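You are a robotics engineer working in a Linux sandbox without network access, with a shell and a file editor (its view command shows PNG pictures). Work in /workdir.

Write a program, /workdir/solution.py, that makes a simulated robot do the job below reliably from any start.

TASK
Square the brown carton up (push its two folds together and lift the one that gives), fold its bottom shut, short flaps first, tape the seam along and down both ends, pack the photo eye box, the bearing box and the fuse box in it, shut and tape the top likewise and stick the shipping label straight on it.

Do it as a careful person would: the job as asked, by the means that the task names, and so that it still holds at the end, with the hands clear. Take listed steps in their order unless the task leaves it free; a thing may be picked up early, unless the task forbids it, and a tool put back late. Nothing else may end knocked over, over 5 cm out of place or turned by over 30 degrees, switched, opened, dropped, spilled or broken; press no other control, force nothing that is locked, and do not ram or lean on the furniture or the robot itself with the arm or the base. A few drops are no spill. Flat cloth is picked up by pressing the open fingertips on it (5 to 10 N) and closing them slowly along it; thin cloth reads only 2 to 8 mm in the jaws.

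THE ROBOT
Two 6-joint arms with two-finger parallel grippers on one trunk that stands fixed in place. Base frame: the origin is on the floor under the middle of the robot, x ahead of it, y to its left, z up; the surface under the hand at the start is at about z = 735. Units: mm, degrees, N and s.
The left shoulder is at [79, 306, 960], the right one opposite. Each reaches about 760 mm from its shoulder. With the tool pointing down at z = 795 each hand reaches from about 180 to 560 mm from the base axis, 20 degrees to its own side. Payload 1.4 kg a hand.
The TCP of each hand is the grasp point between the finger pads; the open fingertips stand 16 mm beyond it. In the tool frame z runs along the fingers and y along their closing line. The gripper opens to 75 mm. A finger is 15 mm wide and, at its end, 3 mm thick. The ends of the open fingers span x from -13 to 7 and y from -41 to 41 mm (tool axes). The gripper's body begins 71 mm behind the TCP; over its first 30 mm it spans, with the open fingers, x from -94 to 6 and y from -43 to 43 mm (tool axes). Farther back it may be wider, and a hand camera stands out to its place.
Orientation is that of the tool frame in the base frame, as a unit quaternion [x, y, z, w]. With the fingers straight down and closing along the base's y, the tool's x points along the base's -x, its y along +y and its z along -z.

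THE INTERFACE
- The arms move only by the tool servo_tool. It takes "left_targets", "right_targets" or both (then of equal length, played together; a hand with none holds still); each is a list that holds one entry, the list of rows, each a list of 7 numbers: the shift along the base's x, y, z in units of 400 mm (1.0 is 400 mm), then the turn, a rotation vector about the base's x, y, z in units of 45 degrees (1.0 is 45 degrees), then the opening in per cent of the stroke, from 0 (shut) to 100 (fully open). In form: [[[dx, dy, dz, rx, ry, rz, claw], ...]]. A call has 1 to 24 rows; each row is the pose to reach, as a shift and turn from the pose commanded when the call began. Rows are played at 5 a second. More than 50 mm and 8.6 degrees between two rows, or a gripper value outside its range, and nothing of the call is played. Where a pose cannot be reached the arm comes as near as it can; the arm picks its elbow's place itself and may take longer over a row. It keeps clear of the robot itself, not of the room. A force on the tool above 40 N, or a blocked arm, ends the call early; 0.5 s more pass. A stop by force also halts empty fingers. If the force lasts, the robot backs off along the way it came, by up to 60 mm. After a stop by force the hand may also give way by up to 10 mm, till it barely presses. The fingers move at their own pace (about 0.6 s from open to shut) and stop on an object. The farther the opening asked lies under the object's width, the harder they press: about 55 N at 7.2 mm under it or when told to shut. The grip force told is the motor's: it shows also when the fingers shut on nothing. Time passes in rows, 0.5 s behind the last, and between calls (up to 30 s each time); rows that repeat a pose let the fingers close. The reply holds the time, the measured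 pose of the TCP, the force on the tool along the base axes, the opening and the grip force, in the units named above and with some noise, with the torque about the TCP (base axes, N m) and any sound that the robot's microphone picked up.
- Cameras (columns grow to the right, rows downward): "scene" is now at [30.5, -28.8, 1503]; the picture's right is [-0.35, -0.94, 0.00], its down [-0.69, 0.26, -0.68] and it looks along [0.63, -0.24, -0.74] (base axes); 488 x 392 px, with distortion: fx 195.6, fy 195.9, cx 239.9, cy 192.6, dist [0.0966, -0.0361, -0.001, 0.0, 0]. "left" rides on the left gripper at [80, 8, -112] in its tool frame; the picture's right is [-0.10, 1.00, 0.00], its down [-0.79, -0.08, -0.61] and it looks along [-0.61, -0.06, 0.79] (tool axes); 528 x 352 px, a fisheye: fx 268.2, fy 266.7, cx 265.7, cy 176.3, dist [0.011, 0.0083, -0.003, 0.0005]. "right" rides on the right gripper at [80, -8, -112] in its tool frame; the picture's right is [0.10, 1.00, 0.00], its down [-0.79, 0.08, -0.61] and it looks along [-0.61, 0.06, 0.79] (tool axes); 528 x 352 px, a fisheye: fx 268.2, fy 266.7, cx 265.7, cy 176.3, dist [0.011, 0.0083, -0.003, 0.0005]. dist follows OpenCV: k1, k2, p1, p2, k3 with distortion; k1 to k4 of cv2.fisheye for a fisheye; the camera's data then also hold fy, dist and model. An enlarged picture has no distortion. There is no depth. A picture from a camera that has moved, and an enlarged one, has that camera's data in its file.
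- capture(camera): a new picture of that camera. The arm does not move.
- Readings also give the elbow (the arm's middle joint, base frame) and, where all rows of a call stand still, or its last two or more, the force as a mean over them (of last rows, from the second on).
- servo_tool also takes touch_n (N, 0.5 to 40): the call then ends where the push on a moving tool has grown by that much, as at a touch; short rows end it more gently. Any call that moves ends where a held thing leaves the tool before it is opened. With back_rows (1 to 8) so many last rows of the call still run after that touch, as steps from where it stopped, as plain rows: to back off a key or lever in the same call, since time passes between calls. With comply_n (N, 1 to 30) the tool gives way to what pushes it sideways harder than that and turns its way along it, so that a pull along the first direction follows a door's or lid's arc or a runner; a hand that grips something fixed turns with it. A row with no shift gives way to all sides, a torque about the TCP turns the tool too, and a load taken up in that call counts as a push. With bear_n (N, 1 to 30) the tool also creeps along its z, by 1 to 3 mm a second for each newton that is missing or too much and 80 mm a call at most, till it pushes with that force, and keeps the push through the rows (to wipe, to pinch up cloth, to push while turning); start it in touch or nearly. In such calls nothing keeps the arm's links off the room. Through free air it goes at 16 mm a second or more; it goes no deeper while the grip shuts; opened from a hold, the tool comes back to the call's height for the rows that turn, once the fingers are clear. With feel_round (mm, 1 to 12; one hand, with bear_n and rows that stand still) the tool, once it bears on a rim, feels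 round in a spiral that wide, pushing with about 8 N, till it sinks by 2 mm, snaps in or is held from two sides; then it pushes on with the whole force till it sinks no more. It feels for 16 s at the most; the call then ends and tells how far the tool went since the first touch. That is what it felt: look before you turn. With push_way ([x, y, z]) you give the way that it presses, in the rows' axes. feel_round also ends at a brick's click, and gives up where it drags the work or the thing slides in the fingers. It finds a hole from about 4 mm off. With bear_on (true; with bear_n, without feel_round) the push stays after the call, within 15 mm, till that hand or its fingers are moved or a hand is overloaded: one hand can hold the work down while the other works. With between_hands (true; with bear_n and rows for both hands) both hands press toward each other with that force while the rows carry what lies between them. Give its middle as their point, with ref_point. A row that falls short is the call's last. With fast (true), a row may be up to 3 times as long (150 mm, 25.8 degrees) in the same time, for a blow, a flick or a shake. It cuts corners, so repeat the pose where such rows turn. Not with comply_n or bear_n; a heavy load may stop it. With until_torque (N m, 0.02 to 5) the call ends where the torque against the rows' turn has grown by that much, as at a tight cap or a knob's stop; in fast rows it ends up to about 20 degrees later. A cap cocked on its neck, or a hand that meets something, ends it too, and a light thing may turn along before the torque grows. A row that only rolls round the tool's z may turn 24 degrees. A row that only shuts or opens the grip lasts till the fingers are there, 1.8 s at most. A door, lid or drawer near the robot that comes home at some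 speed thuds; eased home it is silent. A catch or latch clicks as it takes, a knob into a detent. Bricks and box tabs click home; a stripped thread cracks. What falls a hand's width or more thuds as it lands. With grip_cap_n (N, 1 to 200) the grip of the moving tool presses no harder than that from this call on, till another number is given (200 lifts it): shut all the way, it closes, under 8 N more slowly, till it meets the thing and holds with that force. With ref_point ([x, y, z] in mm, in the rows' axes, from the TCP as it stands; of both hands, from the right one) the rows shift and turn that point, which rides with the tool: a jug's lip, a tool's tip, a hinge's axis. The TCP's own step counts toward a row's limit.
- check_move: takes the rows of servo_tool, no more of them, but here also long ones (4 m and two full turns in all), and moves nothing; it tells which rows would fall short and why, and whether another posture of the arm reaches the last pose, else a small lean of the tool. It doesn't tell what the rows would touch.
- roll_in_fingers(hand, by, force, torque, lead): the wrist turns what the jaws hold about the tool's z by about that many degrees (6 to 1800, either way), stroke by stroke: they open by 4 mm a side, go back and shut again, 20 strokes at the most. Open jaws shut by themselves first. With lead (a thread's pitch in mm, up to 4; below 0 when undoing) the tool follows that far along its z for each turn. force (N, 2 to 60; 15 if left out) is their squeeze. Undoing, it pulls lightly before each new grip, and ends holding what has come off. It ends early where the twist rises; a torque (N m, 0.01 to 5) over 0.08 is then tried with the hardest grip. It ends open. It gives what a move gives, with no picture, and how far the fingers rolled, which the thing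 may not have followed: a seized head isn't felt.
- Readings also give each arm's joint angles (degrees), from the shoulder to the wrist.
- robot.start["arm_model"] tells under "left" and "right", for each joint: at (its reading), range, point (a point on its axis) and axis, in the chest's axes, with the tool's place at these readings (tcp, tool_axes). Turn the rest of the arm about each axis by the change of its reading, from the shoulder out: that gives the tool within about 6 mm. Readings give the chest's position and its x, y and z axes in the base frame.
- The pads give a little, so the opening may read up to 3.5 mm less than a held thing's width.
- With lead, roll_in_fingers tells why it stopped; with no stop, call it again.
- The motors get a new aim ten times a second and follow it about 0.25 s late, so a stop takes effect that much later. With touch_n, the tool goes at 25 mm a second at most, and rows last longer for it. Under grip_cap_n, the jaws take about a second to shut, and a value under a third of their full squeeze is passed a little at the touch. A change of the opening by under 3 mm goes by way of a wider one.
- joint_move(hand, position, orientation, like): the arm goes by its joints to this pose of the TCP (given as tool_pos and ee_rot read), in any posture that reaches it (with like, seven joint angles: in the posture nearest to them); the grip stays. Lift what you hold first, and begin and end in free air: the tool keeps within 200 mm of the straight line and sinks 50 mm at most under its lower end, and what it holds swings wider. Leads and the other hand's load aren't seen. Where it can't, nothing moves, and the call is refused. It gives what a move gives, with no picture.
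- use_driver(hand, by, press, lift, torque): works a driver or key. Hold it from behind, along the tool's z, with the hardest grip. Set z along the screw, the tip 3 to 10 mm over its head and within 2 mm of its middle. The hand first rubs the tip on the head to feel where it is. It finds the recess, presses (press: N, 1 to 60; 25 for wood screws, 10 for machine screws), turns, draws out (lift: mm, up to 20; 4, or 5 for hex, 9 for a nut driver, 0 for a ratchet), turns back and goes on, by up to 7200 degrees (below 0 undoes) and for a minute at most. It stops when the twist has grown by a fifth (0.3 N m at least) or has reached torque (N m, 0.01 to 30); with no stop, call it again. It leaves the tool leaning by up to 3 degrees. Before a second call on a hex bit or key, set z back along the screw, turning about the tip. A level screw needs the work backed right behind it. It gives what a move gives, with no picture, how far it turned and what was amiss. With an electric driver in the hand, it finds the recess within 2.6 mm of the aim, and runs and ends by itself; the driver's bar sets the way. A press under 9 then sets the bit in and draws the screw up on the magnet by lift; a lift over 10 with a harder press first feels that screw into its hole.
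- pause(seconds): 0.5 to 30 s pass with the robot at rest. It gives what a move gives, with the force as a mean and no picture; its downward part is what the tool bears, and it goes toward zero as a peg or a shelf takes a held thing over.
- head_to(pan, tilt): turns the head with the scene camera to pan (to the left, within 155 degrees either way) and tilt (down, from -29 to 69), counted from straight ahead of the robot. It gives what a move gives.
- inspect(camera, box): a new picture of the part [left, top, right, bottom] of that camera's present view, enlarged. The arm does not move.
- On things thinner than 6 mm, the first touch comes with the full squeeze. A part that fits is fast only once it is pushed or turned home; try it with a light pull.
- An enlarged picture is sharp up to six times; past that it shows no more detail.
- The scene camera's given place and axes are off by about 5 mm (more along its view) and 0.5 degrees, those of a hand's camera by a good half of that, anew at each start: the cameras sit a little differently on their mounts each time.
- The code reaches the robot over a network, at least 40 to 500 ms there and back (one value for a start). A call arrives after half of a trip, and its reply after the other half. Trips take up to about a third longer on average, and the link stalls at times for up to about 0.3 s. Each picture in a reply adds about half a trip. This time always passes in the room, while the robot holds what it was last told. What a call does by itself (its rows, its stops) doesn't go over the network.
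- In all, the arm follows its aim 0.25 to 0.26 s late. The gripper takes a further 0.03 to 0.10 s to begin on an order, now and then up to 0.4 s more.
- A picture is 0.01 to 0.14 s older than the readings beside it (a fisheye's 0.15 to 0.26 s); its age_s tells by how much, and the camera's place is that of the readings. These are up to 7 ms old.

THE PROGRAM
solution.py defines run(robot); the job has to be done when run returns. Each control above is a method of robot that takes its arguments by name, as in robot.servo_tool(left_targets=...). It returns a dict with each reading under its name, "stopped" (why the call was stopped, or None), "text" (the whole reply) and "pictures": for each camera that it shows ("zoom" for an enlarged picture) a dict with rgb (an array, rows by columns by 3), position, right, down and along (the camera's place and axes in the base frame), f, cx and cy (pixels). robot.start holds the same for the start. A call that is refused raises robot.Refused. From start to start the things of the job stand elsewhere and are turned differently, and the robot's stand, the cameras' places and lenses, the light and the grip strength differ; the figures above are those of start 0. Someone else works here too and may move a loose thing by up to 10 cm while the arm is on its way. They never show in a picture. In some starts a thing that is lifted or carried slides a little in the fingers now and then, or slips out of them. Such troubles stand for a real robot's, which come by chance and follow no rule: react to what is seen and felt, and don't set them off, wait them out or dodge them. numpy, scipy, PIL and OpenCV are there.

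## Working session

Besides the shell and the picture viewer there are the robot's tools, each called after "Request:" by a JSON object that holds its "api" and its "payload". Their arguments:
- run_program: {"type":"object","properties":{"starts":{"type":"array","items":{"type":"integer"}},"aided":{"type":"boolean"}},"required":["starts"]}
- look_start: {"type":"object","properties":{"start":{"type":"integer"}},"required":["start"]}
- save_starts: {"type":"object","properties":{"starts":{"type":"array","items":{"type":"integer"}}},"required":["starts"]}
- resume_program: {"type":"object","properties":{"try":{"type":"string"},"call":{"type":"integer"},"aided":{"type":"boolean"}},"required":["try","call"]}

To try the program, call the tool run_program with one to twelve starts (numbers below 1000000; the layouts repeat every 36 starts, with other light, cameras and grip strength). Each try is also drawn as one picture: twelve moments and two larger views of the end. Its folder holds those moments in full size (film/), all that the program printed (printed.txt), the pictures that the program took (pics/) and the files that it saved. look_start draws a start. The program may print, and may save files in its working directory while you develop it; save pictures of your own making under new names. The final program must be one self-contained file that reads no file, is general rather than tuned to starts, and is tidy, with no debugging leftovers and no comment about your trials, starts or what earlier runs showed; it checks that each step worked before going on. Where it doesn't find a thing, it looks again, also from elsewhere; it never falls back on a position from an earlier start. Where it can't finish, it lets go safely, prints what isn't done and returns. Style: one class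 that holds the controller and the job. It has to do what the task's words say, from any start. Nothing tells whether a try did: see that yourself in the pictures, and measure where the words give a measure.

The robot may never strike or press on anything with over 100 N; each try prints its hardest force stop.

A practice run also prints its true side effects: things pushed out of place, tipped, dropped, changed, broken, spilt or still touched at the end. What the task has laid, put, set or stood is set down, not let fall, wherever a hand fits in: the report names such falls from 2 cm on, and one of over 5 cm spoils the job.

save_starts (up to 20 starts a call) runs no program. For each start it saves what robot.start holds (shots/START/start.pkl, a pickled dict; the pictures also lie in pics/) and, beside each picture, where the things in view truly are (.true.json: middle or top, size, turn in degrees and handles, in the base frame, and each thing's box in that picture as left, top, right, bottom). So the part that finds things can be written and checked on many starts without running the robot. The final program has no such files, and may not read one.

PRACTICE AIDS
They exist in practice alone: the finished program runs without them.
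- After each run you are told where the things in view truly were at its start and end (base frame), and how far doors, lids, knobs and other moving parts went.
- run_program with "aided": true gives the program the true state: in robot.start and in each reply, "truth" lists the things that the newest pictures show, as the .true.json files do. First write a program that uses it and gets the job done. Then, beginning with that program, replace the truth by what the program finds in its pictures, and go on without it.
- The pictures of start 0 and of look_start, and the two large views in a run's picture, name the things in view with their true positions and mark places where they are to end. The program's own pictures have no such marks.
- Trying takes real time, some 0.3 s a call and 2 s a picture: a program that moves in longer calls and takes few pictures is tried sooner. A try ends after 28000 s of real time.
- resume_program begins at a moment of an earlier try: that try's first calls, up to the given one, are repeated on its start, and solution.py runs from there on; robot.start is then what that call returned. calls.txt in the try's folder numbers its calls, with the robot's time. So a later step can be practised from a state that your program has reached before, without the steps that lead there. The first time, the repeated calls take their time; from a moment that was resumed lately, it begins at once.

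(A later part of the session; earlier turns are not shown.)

```bash
cd /workdir; cat ov.sh lg.sh; ./ov.sh 053 | cut -c1-420
```

```text
#!/bin/bash
for d in runs/$1_start*; do s=${d##*start}; grep -E 'let_go|STOP|REACH|REFUSED|Traceback|push_box' $d/log.txt | grep -v 'STOP.*held thing left' | awk '{$2="";$3=""; print}' | sed "s/^/$s: /; s/RuntimeError: //" | cut -c1-130; done
#!/bin/bash
# lg.sh try from to [width]: compact log
awk -v a=${2:-0} -v b=${3:-99999} '$1+0>=a && $1+0<=b' runs/$1/log.txt | grep -v -E 'match_carton|fit_arm' | sed -E 's/ (bearing|fuse bo|photo e|shippin)\[[^ ]+ [^ ]+ [^ ]+//g; s/ F\[-?0\. +-?0\. +-?0\.\]//g; s/\.( |\])/\1/g; s/ +/ /g; s/\[ /[/g; s/follow: //; s/ \(the readings.*//; s/ [a-z]{3}=-?[01]\b//g' | cut -c1-${4:-170}
129: 196   REACH left hand out of reach, approached as far as the arm can: row 3 (row 3: the arm would meet the other arm; short b
129: 197   REFUSED joint_move it found no way there; nothing moved
129: 226   let_go the seam is not taped in one piece
129: 260   let_go the left hand has slipped off the carton
129: 307   let_go the left hand has slipped off the carton
129: 353   let_go the left hand has slipped off the carton
129: 399   let_go the left hand has slipped off the carton
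129: 444   let_go the left hand has slipped off the carton
28: 309   let_go the fuse box is not in the fingers
28: 378   REACH left hand out of reach, approached as far as the arm can: row 6 (row 6: the arm would meet the robot's body; short
28: 380   REACH left hand out of reach, approached as far as the arm can: row 6 (row 6: the arm would meet the robot's body; short
28: 382   REACH left hand out of reach, approached as far as the arm can: row 6 (row 6: the arm would meet the robot's body; short
28: 399   REACH left hand out of reach, approached as far as the arm can: row 8 (row 8: the arm would meet the robot's body; short
28: 401   REACH left hand out of reach, approached as far as the arm can: row 8 (row 8: the arm would meet the robot's body; short
28: 405   REACH left hand out of reach, approached as far as the arm can: row 1 (row 1: the arm would meet the robot's body; short
28: 407   REACH left hand out of reach, approached as far as the arm can: row 8 (row 8: the arm would meet the robot's body; short
28: 409   REACH left hand out of reach, approached as far as the arm can: row 8 (row 8: the arm would meet the robot's body; short
28: 411   REACH left hand out of reach, approached as far as the arm can: row 8 (row 8: the arm would meet the robot's body; short
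28: 413   REACH left hand out of reach, approached as far as the arm can: row 8 (row 8: the arm would meet the robot's body; short
28: 415   REACH left hand out of reach, approached as far as the arm can: row 8 (row 8: the arm would meet the robot's body; short
28: 417   REACH left hand out of reach, approached as far as the arm can: row 8 (row 8: the arm would meet the robot's body; short
28: 419   REACH left hand out of reach, approached as far as the arm can: row 8 (row 8: the arm would meet the robot's body; short
28: 421   REACH left hand out of reach, approached as far as the arm can: row 8 (row 8: the arm would meet the robot's body; short
28: 423   REACH left hand out of reach, approached as far as the arm can: row 8 (row 8: the arm would meet the robot's body; short
28: 425   REACH left hand out of reach, approached as far as the arm can: row 8 (row 8: the arm would meet the robot's body; short
28: 427   REACH left hand out of reach, approached as far as the arm can: row 8 (row 8: the arm would meet the robot's body; short
28: 429   REACH left hand out of reach, approached as far as the arm can: row 8 (row 8: the arm would meet the robot's body; short
28: 431   REACH left hand out of reach, approached as far as the arm can: row 8 (row 8: the arm would meet the robot's body; short
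28: 433   REACH left hand out of reach, approached as far as the arm can: row 8 (row 8: the arm would meet the robot's body; short
28: 435   REACH left hand out of reach, approached as far as the arm can: row 8 (row 8: the arm would meet the robot's body; short
28: 437   REACH left hand out of reach, approached as far as the arm can: row 8 (row 8: the arm would meet the robot's body; short
28: 439   REACH left hand out of reach, approached as far as the arm can: row 8 (row 8: the arm would meet the robot's body; short
28: 441   REACH left hand out of reach, approached as far as the arm can: row 8 (row 8: the arm would meet the robot's body; short
28: 443   REACH left hand out of reach, approached as far as the arm can: row 9 (row 9: the arm would meet the robot's body; short
28: 466   let_go the seam is not taped in one piece
28: 494   let_go the tape does not run
28: 547   let_go the left hand has slipped off the carton
29: 212   let_go stopped in row 1 (right hand): the held thing left the tool; the commanded pose is now the measured one
29: 241   let_go not found: tape gun
29: 269   let_go not found: tape gun
29: 297   let_go not found: tape gun
29: 324   let_go not found: tape gun
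29: 351   let_go not found: tape gun
34: 239   REACH left hand out of reach, approached as far as the arm can: row 3 (row 3: the arm would meet the other arm; short by
34: 241   REACH left hand out of reach, approached as far as the arm can: row 1 (row 1: the arm would meet the other arm; short by
34: 243   REACH left hand out of reach, approached as far as the arm can: row 2 (row 2: the arm would meet the other arm; short by
34: 245   REACH left hand out of reach, approached as far as the arm can: row 2 (row 2: the arm would meet the other arm; short by
34: 247   REACH left hand out of reach, approached as far as the arm can: row 2 (row 2: the arm would meet the other arm; short by
34: 249   REACH left hand out of reach, approached as far as the arm can: row 2 (row 2: the arm would meet the other arm; short by
34: 251   REACH left hand out of reach, approached as far as the arm can: row 2 (row 2: the arm would meet the other arm; short by
34: 253   REACH left hand out of reach, approached as far as the arm can: row 2 (row 2: the arm would meet the other arm; short by
34: 255   REACH left hand out of reach, approached as far as the arm can: row 2 (row 2: the arm would meet the other arm; short by
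34: 257   REACH left hand out of reach, approached as far as the arm can: row 2 (row 2: the arm would meet the other arm; short by
34: 259   REACH left hand out of reach, approached as far as the arm can: row 2 (row 2: the arm would meet the other arm; short by
34: 261   REACH left hand out of reach, approached as far as the arm can: row 2 (row 2: the arm would meet the other arm; short by
34: 263   REACH left hand out of reach, approached as far as the arm can: row 2 (row 2: the arm would meet the other arm; short by
34: 265   REACH left hand out of reach, approached as far as the arm can: row 2 (row 2: the arm would meet the other arm; short by
34: 267   REACH left hand out of reach, approached as far as the arm can: row 2 (row 2: the arm would meet the other arm; short by
34: 269   REACH left hand out of reach, approached as far as the arm can: row 2 (row 2: the arm would meet the other arm; short by
34: 271   REACH left hand out of reach, approached as far as the arm can: row 2 (row 2: the arm would meet the other arm; short by
34: 273   REACH left hand out of reach, approached as far as the arm can: row 2 (row 2: the arm would meet the other arm; short by
34: 275   REACH left hand out of reach, approached as far as the arm can: row 2 (row 2: the arm would meet the other arm; short by
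34: 277   REACH left hand out of reach, approached as far as the arm can: row 2 (row 2: the arm would meet the other arm; short by
34: 279   REACH left hand out of reach, approached as far as the arm can: row 2 (row 2: the arm would meet the other arm; short by
34: 281   REACH left hand out of reach, approached as far as the arm can: row 2 (row 2: the arm would meet the other arm; short by
34: 283   REACH left hand out of reach, approached as far as the arm can: row 2 (row 2: the arm would meet the other arm; short by
34: 285   REACH left hand out of reach, approached as far as the arm can: row 2 (row 2: the arm would meet the other arm; short by
34: 287   REACH left hand out of reach, approached as far as the arm can: row 2 (row 2: the arm would meet the other arm; short by
34: 289   REACH left hand out of reach, approached as far as the arm can: row 2 (row 2: the arm would meet the other arm; short by
34: 291   REACH left hand out of reach, approached as far as the arm can: row 2 (row 2: the arm would meet the other arm; short by
34: 293   REACH left hand out of reach, approached as far as the arm can: row 2 (row 2: the arm would meet the other arm; short by
34: 295   REACH left hand out of reach, approached as far as the arm can: row 2 (row 2: the arm would meet the other arm; short by
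34: 297   REACH left hand out of reach, approached as far as the arm can: row 2 (row 2: the arm would meet the other arm; short by
34: 299   REACH left hand out of reach, approached as far as the arm can: row 2 (row 2: the arm would meet the other arm; short by
34: 301   REACH left hand out of reach, approached as far as the arm can: row 2 (row 2: the arm would meet the other arm; short by
34: 303   REACH left hand out of reach, approached as far as the arm can: row 2 (row 2: the arm would meet the other arm; short by
34: 305   REACH left hand out of reach, approached as far as the arm can: row 2 (row 2: the arm would meet the other arm; short by
34: 307   REACH left hand out of reach, approached as far as the arm can: row 2 (row 2: the arm would meet the other arm; short by
34: 309   REACH left hand out of reach, approached as far as the arm can: row 2 (row 2: the arm would meet the other arm; short by
34: 311   REACH left hand out of reach, approached as far as the arm can: row 2 (row 2: the arm would meet the other arm; short by
34: 313   REACH left hand out of reach, approached as far as the arm can: row 2 (row 2: the arm would meet the other arm; short by
34: 315   REACH left hand out of reach, approached as far as the arm can: row 2 (row 2: the arm would meet the other arm; short by
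34: 317   REACH left hand out of reach, approached as far as the arm can: row 2 (row 2: the arm would meet the other arm; short by
34: 319   REACH left hand out of reach, approached as far as the arm can: row 2 (row 2: the arm would meet the other arm; short by
34: 321   REACH left hand out of reach, approached as far as the arm can: row 2 (row 2: the arm would meet the other arm; short by
34: 323   REACH left hand out of reach, approached as far as the arm can: row 2 (row 2: the arm would meet the other arm; short by
34: 325   REACH left hand out of reach, approached as far as the arm can: row 2 (row 2: the arm would meet the other arm; short by
34: 327   REACH left hand out of reach, approached as far as the arm can: row 2 (row 2: the arm would meet the other arm; short by
34: 329   REACH left hand out of reach, approached as far as the arm can: row 2 (row 2: the arm would meet the other arm; short by
34: 331   REACH left hand out of reach, approached as far as the arm can: row 2 (row 2: the arm would meet the other arm; short by
34: 333   REACH left hand out of reach, approached as far as the arm can: row 2 (row 2: the arm would meet the other arm; short by
34: 335   REACH left hand out of reach, approached as far as the arm can: row 2 (row 2: the arm would meet the other arm; short by
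34: 337   REACH left hand out of reach, approached as far as the arm can: row 2 (row 2: the arm would meet the other arm; short by
34: 339   REACH left hand out of reach, approached as far as the arm can: row 2 (row 2: the arm would meet the other arm; short by
34: 341   REACH left hand out of reach, approached as far as the arm can: row 2 (row 2: the arm would meet the other arm; short by
34: 343   REACH left hand out of reach, approached as far as the arm can: row 2 (row 2: the arm would meet the other arm; short by
34: 345   REACH left hand out of reach, approached as far as the arm can: row 2 (row 2: the arm would meet the other arm; short by
34: 347   REACH left hand out of reach, approached as far as the arm can: row 2 (row 2: the arm would meet the other arm; short by
34: 349   REACH left hand out of reach, approached as far as the arm can: row 2 (row 2: the arm would meet the other arm; short by
34: 351   REACH left hand out of reach, approached as far as the arm can: row 2 (row 2: the arm would meet the other arm; short by
34: 353   REACH left hand out of reach, approached as far as the arm can: row 2 (row 2: the arm would meet the other arm; short by
34: 355   REACH left hand out of reach, approached as far as the arm can: row 2 (row 2: the arm would meet the other arm; short by
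34: 357   REACH left hand out of reach, approached as far as the arm can: row 2 (row 2: the arm would meet the other arm; short by
34: 359   REACH left hand out of reach, approached as far as the arm can: row 2 (row 2: the arm would meet the other arm; short by
34: 361   REACH left hand out of reach, approached as far as the arm can: row 2 (row 2: the arm would meet the other arm; short by
34: 363   REACH left hand out of reach, approached as far as the arm can: row 2 (row 2: the arm would meet the other arm; short by
34: 365   REACH left hand out of reach, approached as far as the arm can: row 2 (row 2: the arm would meet the other arm; short by
34: 367   REACH left hand out of reach, approached as far as the arm can: row 2 (row 2: the arm would meet the other arm; short by
34: 369   REACH left hand out of reach, approached as far as the arm can: row 2 (row 2: the arm would meet the other arm; short by
34: 371   REACH left hand out of reach, approached as far as the arm can: row 2 (row 2: the arm would meet the other arm; short by
34: 373   REACH left hand out of reach, approached as far as the arm can: row 2 (row 2: the arm would meet the other arm; short by
34: 375   REACH left hand out of reach, approached as far as the arm can: row 2 (row 2: the arm would meet the other arm; short by
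34: 377   REACH left hand out of reach, approached as far as the arm can: row 2 (row 2: the arm would meet the other arm; short by
34: 379   REACH left hand out of reach, approached as far as the arm can: row 2 (row 2: the arm would meet the other arm; short by
34: 381   REACH left hand out of reach, approached as far as the arm can: row 2 (row 2: the arm would meet the other arm; short by
34: 383   REACH left hand out of reach, approached as far as the arm can: row 2 (row 2: the arm would meet the other arm; short by
34: 385   REACH left hand out of reach, approached as far as the arm can: row 2 (row 2: the arm would meet the other arm; short by
34: 387   REACH left hand out of reach, approached as far as the arm can: row 2 (row 2: the arm would meet the other arm; short by
34: 389   REACH left hand out of reach, approached as far as the arm can: row 2 (row 2: the arm would meet the other arm; short by
34: 391   REACH left hand out of reach, approached as far as the arm can: row 2 (row 2: the arm would meet the other arm; short by
34: 393   REACH left hand out of reach, approached as far as the arm can: row 2 (row 2: the arm would meet the other arm; short by
34: 395   REACH left hand out of reach, approached as far as the arm can: row 2 (row 2: the arm would meet the other arm; short by
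34: 397   REACH left hand out of reach, approached as far as the arm can: row 2 (row 2: the arm would meet the other arm; short by
34: 399   REACH left hand out of reach, approached as far as the arm can: row 2 (row 2: the arm would meet the other arm; short by
34: 401   REACH left hand out of reach, approached as far as the arm can: row 2 (row 2: the arm would meet the other arm; short by
34: 403   REACH left hand out of reach, approached as far as the arm can: row 2 (row 2: the arm would meet the other arm; short by
34: 405   REACH left hand out of reach, approached as far as the arm can: row 2 (row 2: the arm would meet the other arm; short by
34: 407   REACH left hand out of reach, approached as far as the arm can: row 2 (row 2: the arm would meet the other arm; short by
34: 409   REACH left hand out of reach, approached as far as the arm can: row 2 (row 2: the arm would meet the other arm; short by
34: 411   REACH left hand out of reach, approached as far as the arm can: row 2 (row 2: the arm would meet the other arm; short by
34: 413   REACH left hand out of reach, approached as far as the arm can: row 2 (row 2: the arm would meet the other arm; short by
34: 415   REACH left hand out of reach, approached as far as the arm can: row 2 (row 2: the arm would meet the other arm; short by
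34: 417   REACH left hand out of reach, approached as far as the arm can: row 2 (row 2: the arm would meet the other arm; short by
34: 419   REACH left hand out of reach, approached as far as the arm can: row 2 (row 2: the arm would meet the other arm; short by
34: 421   REACH left hand out of reach, approached as far as the arm can: row 2 (row 2: the arm would meet the other arm; short by
34: 423   REACH left hand out of reach, approached as far as the arm can: row 2 (row 2: the arm would meet the other arm; short by
34: 425   REACH left hand out of reach, approached as far as the arm can: row 2 (row 2: the arm would meet the other arm; short by
34: 427   REACH left hand out of reach, approached as far as the arm can: row 2 (row 2: the arm would meet the other arm; short by
34: 429   REACH left hand out of reach, approached as far as the arm can: row 2 (row 2: the arm would meet the other arm; short by
34: 431   REACH left hand out of reach, approached as far as the arm can: row 2 (row 2: the arm would meet the other arm; short by
34: 433   REACH left hand out of reach, approached as far as the arm can: row 2 (row 2: the arm would meet the other arm; short by
34: 435   REACH left hand out of reach, approached as far as the arm can: row 2 (row 2: the arm would meet the other arm; short by
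34: 437   REACH left hand out of reach, approached as far as the arm can: row 2 (row 2: the arm would meet the other arm; short by
34: 439   REACH left hand out of reach, approached as far as the arm can: row 2 (row 2: the arm would meet the other arm; short by
34: 441   REACH left hand out of reach, approached as far as the arm can: row 2 (row 2: the arm would meet the other arm; short by
34: 443   REACH left hand out of reach, approached as far as the arm can: row 2 (row 2: the arm would meet the other arm; short by
34: 445   REACH left hand out of reach, approached as far as the arm can: row 2 (row 2: the arm would meet the other arm; short by
34: 447   REACH left hand out of reach, approached as far as the arm can: row 2 (row 2: the arm would meet the other arm; short by
34: 449   REACH left hand out of reach, approached as far as the arm can: row 2 (row 2: the arm would meet the other arm; short by
34: 451   REACH left hand out of reach, approached as far as the arm can: row 2 (row 2: the arm would meet the other arm; short by
34: 453   REACH left hand out of reach, approached as far as the arm can: row 2 (row 2: the arm would meet the other arm; short by
34: 455   REACH left hand out of reach, approached as far as the arm can: row 2 (row 2: the arm would meet the other arm; short by
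34: 457   REACH left hand out of reach, approached as far as the arm can: row 2 (row 2: the arm would meet the other arm; short by
34: 459   REACH left hand out of reach, approached as far as the arm can: row 2 (row 2: the arm would meet the other arm; short by
34: 461   REACH left hand out of reach, approached as far as the arm can: row 2 (row 2: the arm would meet the other arm; short by
34: 463   REACH left hand out of reach, approached as far as the arm can: row 2 (row 2: the arm would meet the other arm; short by
34: 465   REACH left hand out of reach, approached as far as the arm can: row 2 (row 2: the arm would meet the other arm; short by
34: 467   REACH left hand out of reach, approached as far as the arm can: row 2 (row 2: the arm would meet the other arm; short by
34: 469   REACH left hand out of reach, approached as far as the arm can: row 2 (row 2: the arm would meet the other arm; short by
34: 471   REACH left hand out of reach, approached as far as the arm can: row 2 (row 2: the arm would meet the other arm; short by
34: 473   REACH left hand out of reach, approached as far as the arm can: row 2 (row 2: the arm would meet the other arm; short by
34: 475   REACH left hand out of reach, approached as far as the arm can: row 2 (row 2: the arm would meet the other arm; short by
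34: 477   REACH left hand out of reach, approached as far as the arm can: row 2 (row 2: the arm would meet the other arm; short by
34: 479   REACH left hand out of reach, approached as far as the arm can: row 2 (row 2: the arm would meet the other arm; short by
34: 481   REACH left hand out of reach, approached as far as the arm can: row 2 (row 2: the arm would meet the other arm; short by
34: 483   REACH left hand out of reach, approached as far as the arm can: row 2 (row 2: the arm would meet the other arm; short by
34: 485   REACH left hand out of reach, approached as far as the arm can: row 2 (row 2: the arm would meet the other arm; short by
34: 487   REACH left hand out of reach, approached as far as the arm can: row 2 (row 2: the arm would meet the other arm; short by
34: 489   REACH left hand out of reach, approached as far as the arm can: row 2 (row 2: the arm would meet the other arm; short by
34: 491   REACH left hand out of reach, approached as far as the arm can: row 2 (row 2: the arm would meet the other arm; short by
34: 493   REACH left hand out of reach, approached as far as the arm can: row 2 (row 2: the arm would meet the other arm; short by
34: 495   REACH left hand out of reach, approached as far as the arm can: row 2 (row 2: the arm would meet the other arm; short by
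34: 497   REACH left hand out of reach, approached as far as the arm can: row 2 (row 2: the arm would meet the other arm; short by
34: 499   REACH left hand out of reach, approached as far as the arm can: row 2 (row 2: the arm would meet the other arm; short by
34: 501   REACH left hand out of reach, approached as far as the arm can: row 2 (row 2: the arm would meet the other arm; short by
34: 503   REACH left hand out of reach, approached as far as the arm can: row 2 (row 2: the arm would meet the other arm; short by
34: 505   REACH left hand out of reach, approached as far as the arm can: row 2 (row 2: the arm would meet the other arm; short by
34: 507   REACH left hand out of reach, approached as far as the arm can: row 2 (row 2: the arm would meet the other arm; short by
34: 509   REACH left hand out of reach, approached as far as the arm can: row 2 (row 2: the arm would meet the other arm; short by
34: 511   REACH left hand out of reach, approached as far as the arm can: row 2 (row 2: the arm would meet the other arm; short by
34: 513   REACH left hand out of reach, approached as far as the arm can: row 2 (row 2: the arm would meet the other arm; short by
34: 515   REACH left hand out of reach, approached as far as the arm can: row 2 (row 2: the arm would meet the other arm; short by
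34: 517   REACH left hand out of reach, approached as far as the arm can: row 2 (row 2: the arm would meet the other arm; short by
34: 519   REACH left hand out of reach, approached as far as the arm can: row 2 (row 2: the arm would meet the other arm; short by
34: 521   REACH left hand out of reach, approached as far as the arm can: row 2 (row 2: the arm would meet the other arm; short by
34: 523   REACH left hand out of reach, approached as far as the arm can: row 2 (row 2: the arm would meet the other arm; short by
34: 525   REACH left hand out of reach, approached as far as the arm can: row 2 (row 2: the arm would meet the other arm; short by
34: 527   REACH left hand out of reach, approached as far as the arm can: row 2 (row 2: the arm would meet the other arm; short by
34: 529   REACH left hand out of reach, approached as far as the arm can: row 2 (row 2: the arm would meet the other arm; short by
34: 531   REACH left hand out of reach, approached as far as the arm can: row 2 (row 2: the arm would meet the other arm; short by
34: 533   REACH left hand out of reach, approached as far as the arm can: row 2 (row 2: the arm would meet the other arm; short by
34: 535   REACH left hand out of reach, approached as far as the arm can: row 2 (row 2: the arm would meet the other arm; short by
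34: 537   REACH left hand out of reach, approached as far as the arm can: row 2 (row 2: the arm would meet the other arm; short by
34: 539   REACH left hand out of reach, approached as far as the arm can: row 2 (row 2: the arm would meet the other arm; short by
34: 541   REACH left hand out of reach, approached as far as the arm can: row 2 (row 2: the arm would meet the other arm; short by
34: 543   REACH left hand out of reach, approached as far as the arm can: row 2 (row 2: the arm would meet the other arm; short by
34: 545   REACH left hand out of reach, approached as far as the arm can: row 2 (row 2: the arm would meet the other arm; short by
34: 547   REACH left hand out of reach, approached as far as the arm can: row 2 (row 2: the arm would meet the other arm; short by
34: 549   REACH left hand out of reach, approached as far as the arm can: row 2 (row 2: the arm would meet the other arm; short by
34: 551   REACH left hand out of reach, approached as far as the arm can: row 2 (row 2: the arm would meet the other arm; short by
34: 553   REACH left hand out of reach, approached as far as the arm can: row 2 (row 2: the arm would meet the other arm; short by
34: 555   REACH left hand out of reach, approached as far as the arm can: row 2 (row 2: the arm would meet the other arm; short by
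34: 557   REACH left hand out of reach, approached as far as the arm can: row 2 (row 2: the arm would meet the other arm; short by
34: 559   REACH left hand out of reach, approached as far as the arm can: row 2 (row 2: the arm would meet the other arm; short by
34: 561   REACH left hand out of reach, approached as far as the arm can: row 3 (row 3: the arm would meet the other arm; short by
76: 120   let_go the photo eye box is not in the fingers
76: 328   let_go the left hand has no way there
76: 335   let_go the left hand has no way there
76: 343   let_go the left hand has no way there
76: 350   let_go the left hand has no way there
76: 358   let_go the left hand has no way there
76: 365   let_go the left hand has no way there
76: 373   let_go the left hand has no way there
76: 380   let_go the left hand has no way there
76: 388   let_go the left hand has no way there
76: 395   let_go the left hand has no way there
76: 403   let_go the left hand has no way there
76: 410   let_go the left hand has no way there
76: 418   let_go the left hand has no way there
76: 425   let_go the left hand has no way there
76: 433   let_go the left hand has no way there
76: 440   let_go the left hand has no way there
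76: 448   let_go the left hand has no way there
76: 455   let_go the left hand has no way there
80: 346   let_go a short flap does not fold
80: 357   let_go a short flap does not fold
80: 366   STOP servo_tool stopped in row 10 (left hand): the force on the tool passed its limit at 40 N (the reading [20, 15, 0, 1
80: 368   let_go stopped in row 10 (left hand): the force on the tool passed its limit at 40 N (the readings are from after the st
80: 377   let_go a short flap does not fold
80: 388   let_go a short flap does not fold
80: 399   STOP servo_tool stopped in row 13 (right hand): the force on the tool passed its limit at 42 N (the readin [24, 27, 0, 1
80: 401   let_go stopped in row 13 (right hand): the force on the tool passed its limit at 42 N (the readings are from after the s
```

```bash
cd /workdir && ls && wc -l src/*.py
```

```text
L.py
__pycache__
a1.py
a10.py
a2.py
a3.py
a4.py
a5.py
a6.py
a7.py
a8.py
a8b.py
a9.py
b1.py
c1.py
c2.py
c3.py
c4.py
c5.py
c6.py
c7.py
c8.py
c9.py
cams.pkl
dev.py
dry.py
e1.py
e2.py
e3.py
e4.py
e46.py
ed.py
fin.py
g1.py
g2.py
g3.py
g4.py
hand.pkl
harness.py
kin.py
kin0.py
last.sh
layouts.pkl
lg.sh
lib0.py
lib1.py
lib2.py
lib2_.py
lib3.py
mk.sh
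mk_old.sh
mont.py
ov.sh
p1.py
p2.py
p3.py
pics
runs
s1.txt
s2.txt
shots
sim.py
smoke.py
solution.py
src
src_039
src_040
src_042
src_045
src_046
src_051
src_052
src_053
start0
sum.py
t.py
t1.py
t2.py
t3.py
t4.py
t5.py
t6.py
tb.py
v
vis0.py
x0.py
x1.py
x_body.py
x_hold.py
x_twice.py
z1.py
z10.py
z2.py
z3.py
z4.py
z5.pkl
z5.py
z6.py
z7.py
z8.pkl
z8.py
z9.py
   158 src/a_geo.py
   186 src/b_see.py
   155 src/c_shapes.py
   480 src/d_ways.py
   301 src/e_arms.py
   258 src/f_look.py
   500 src/g_job.py
   174 src/h_pack.py
  2212 total
```

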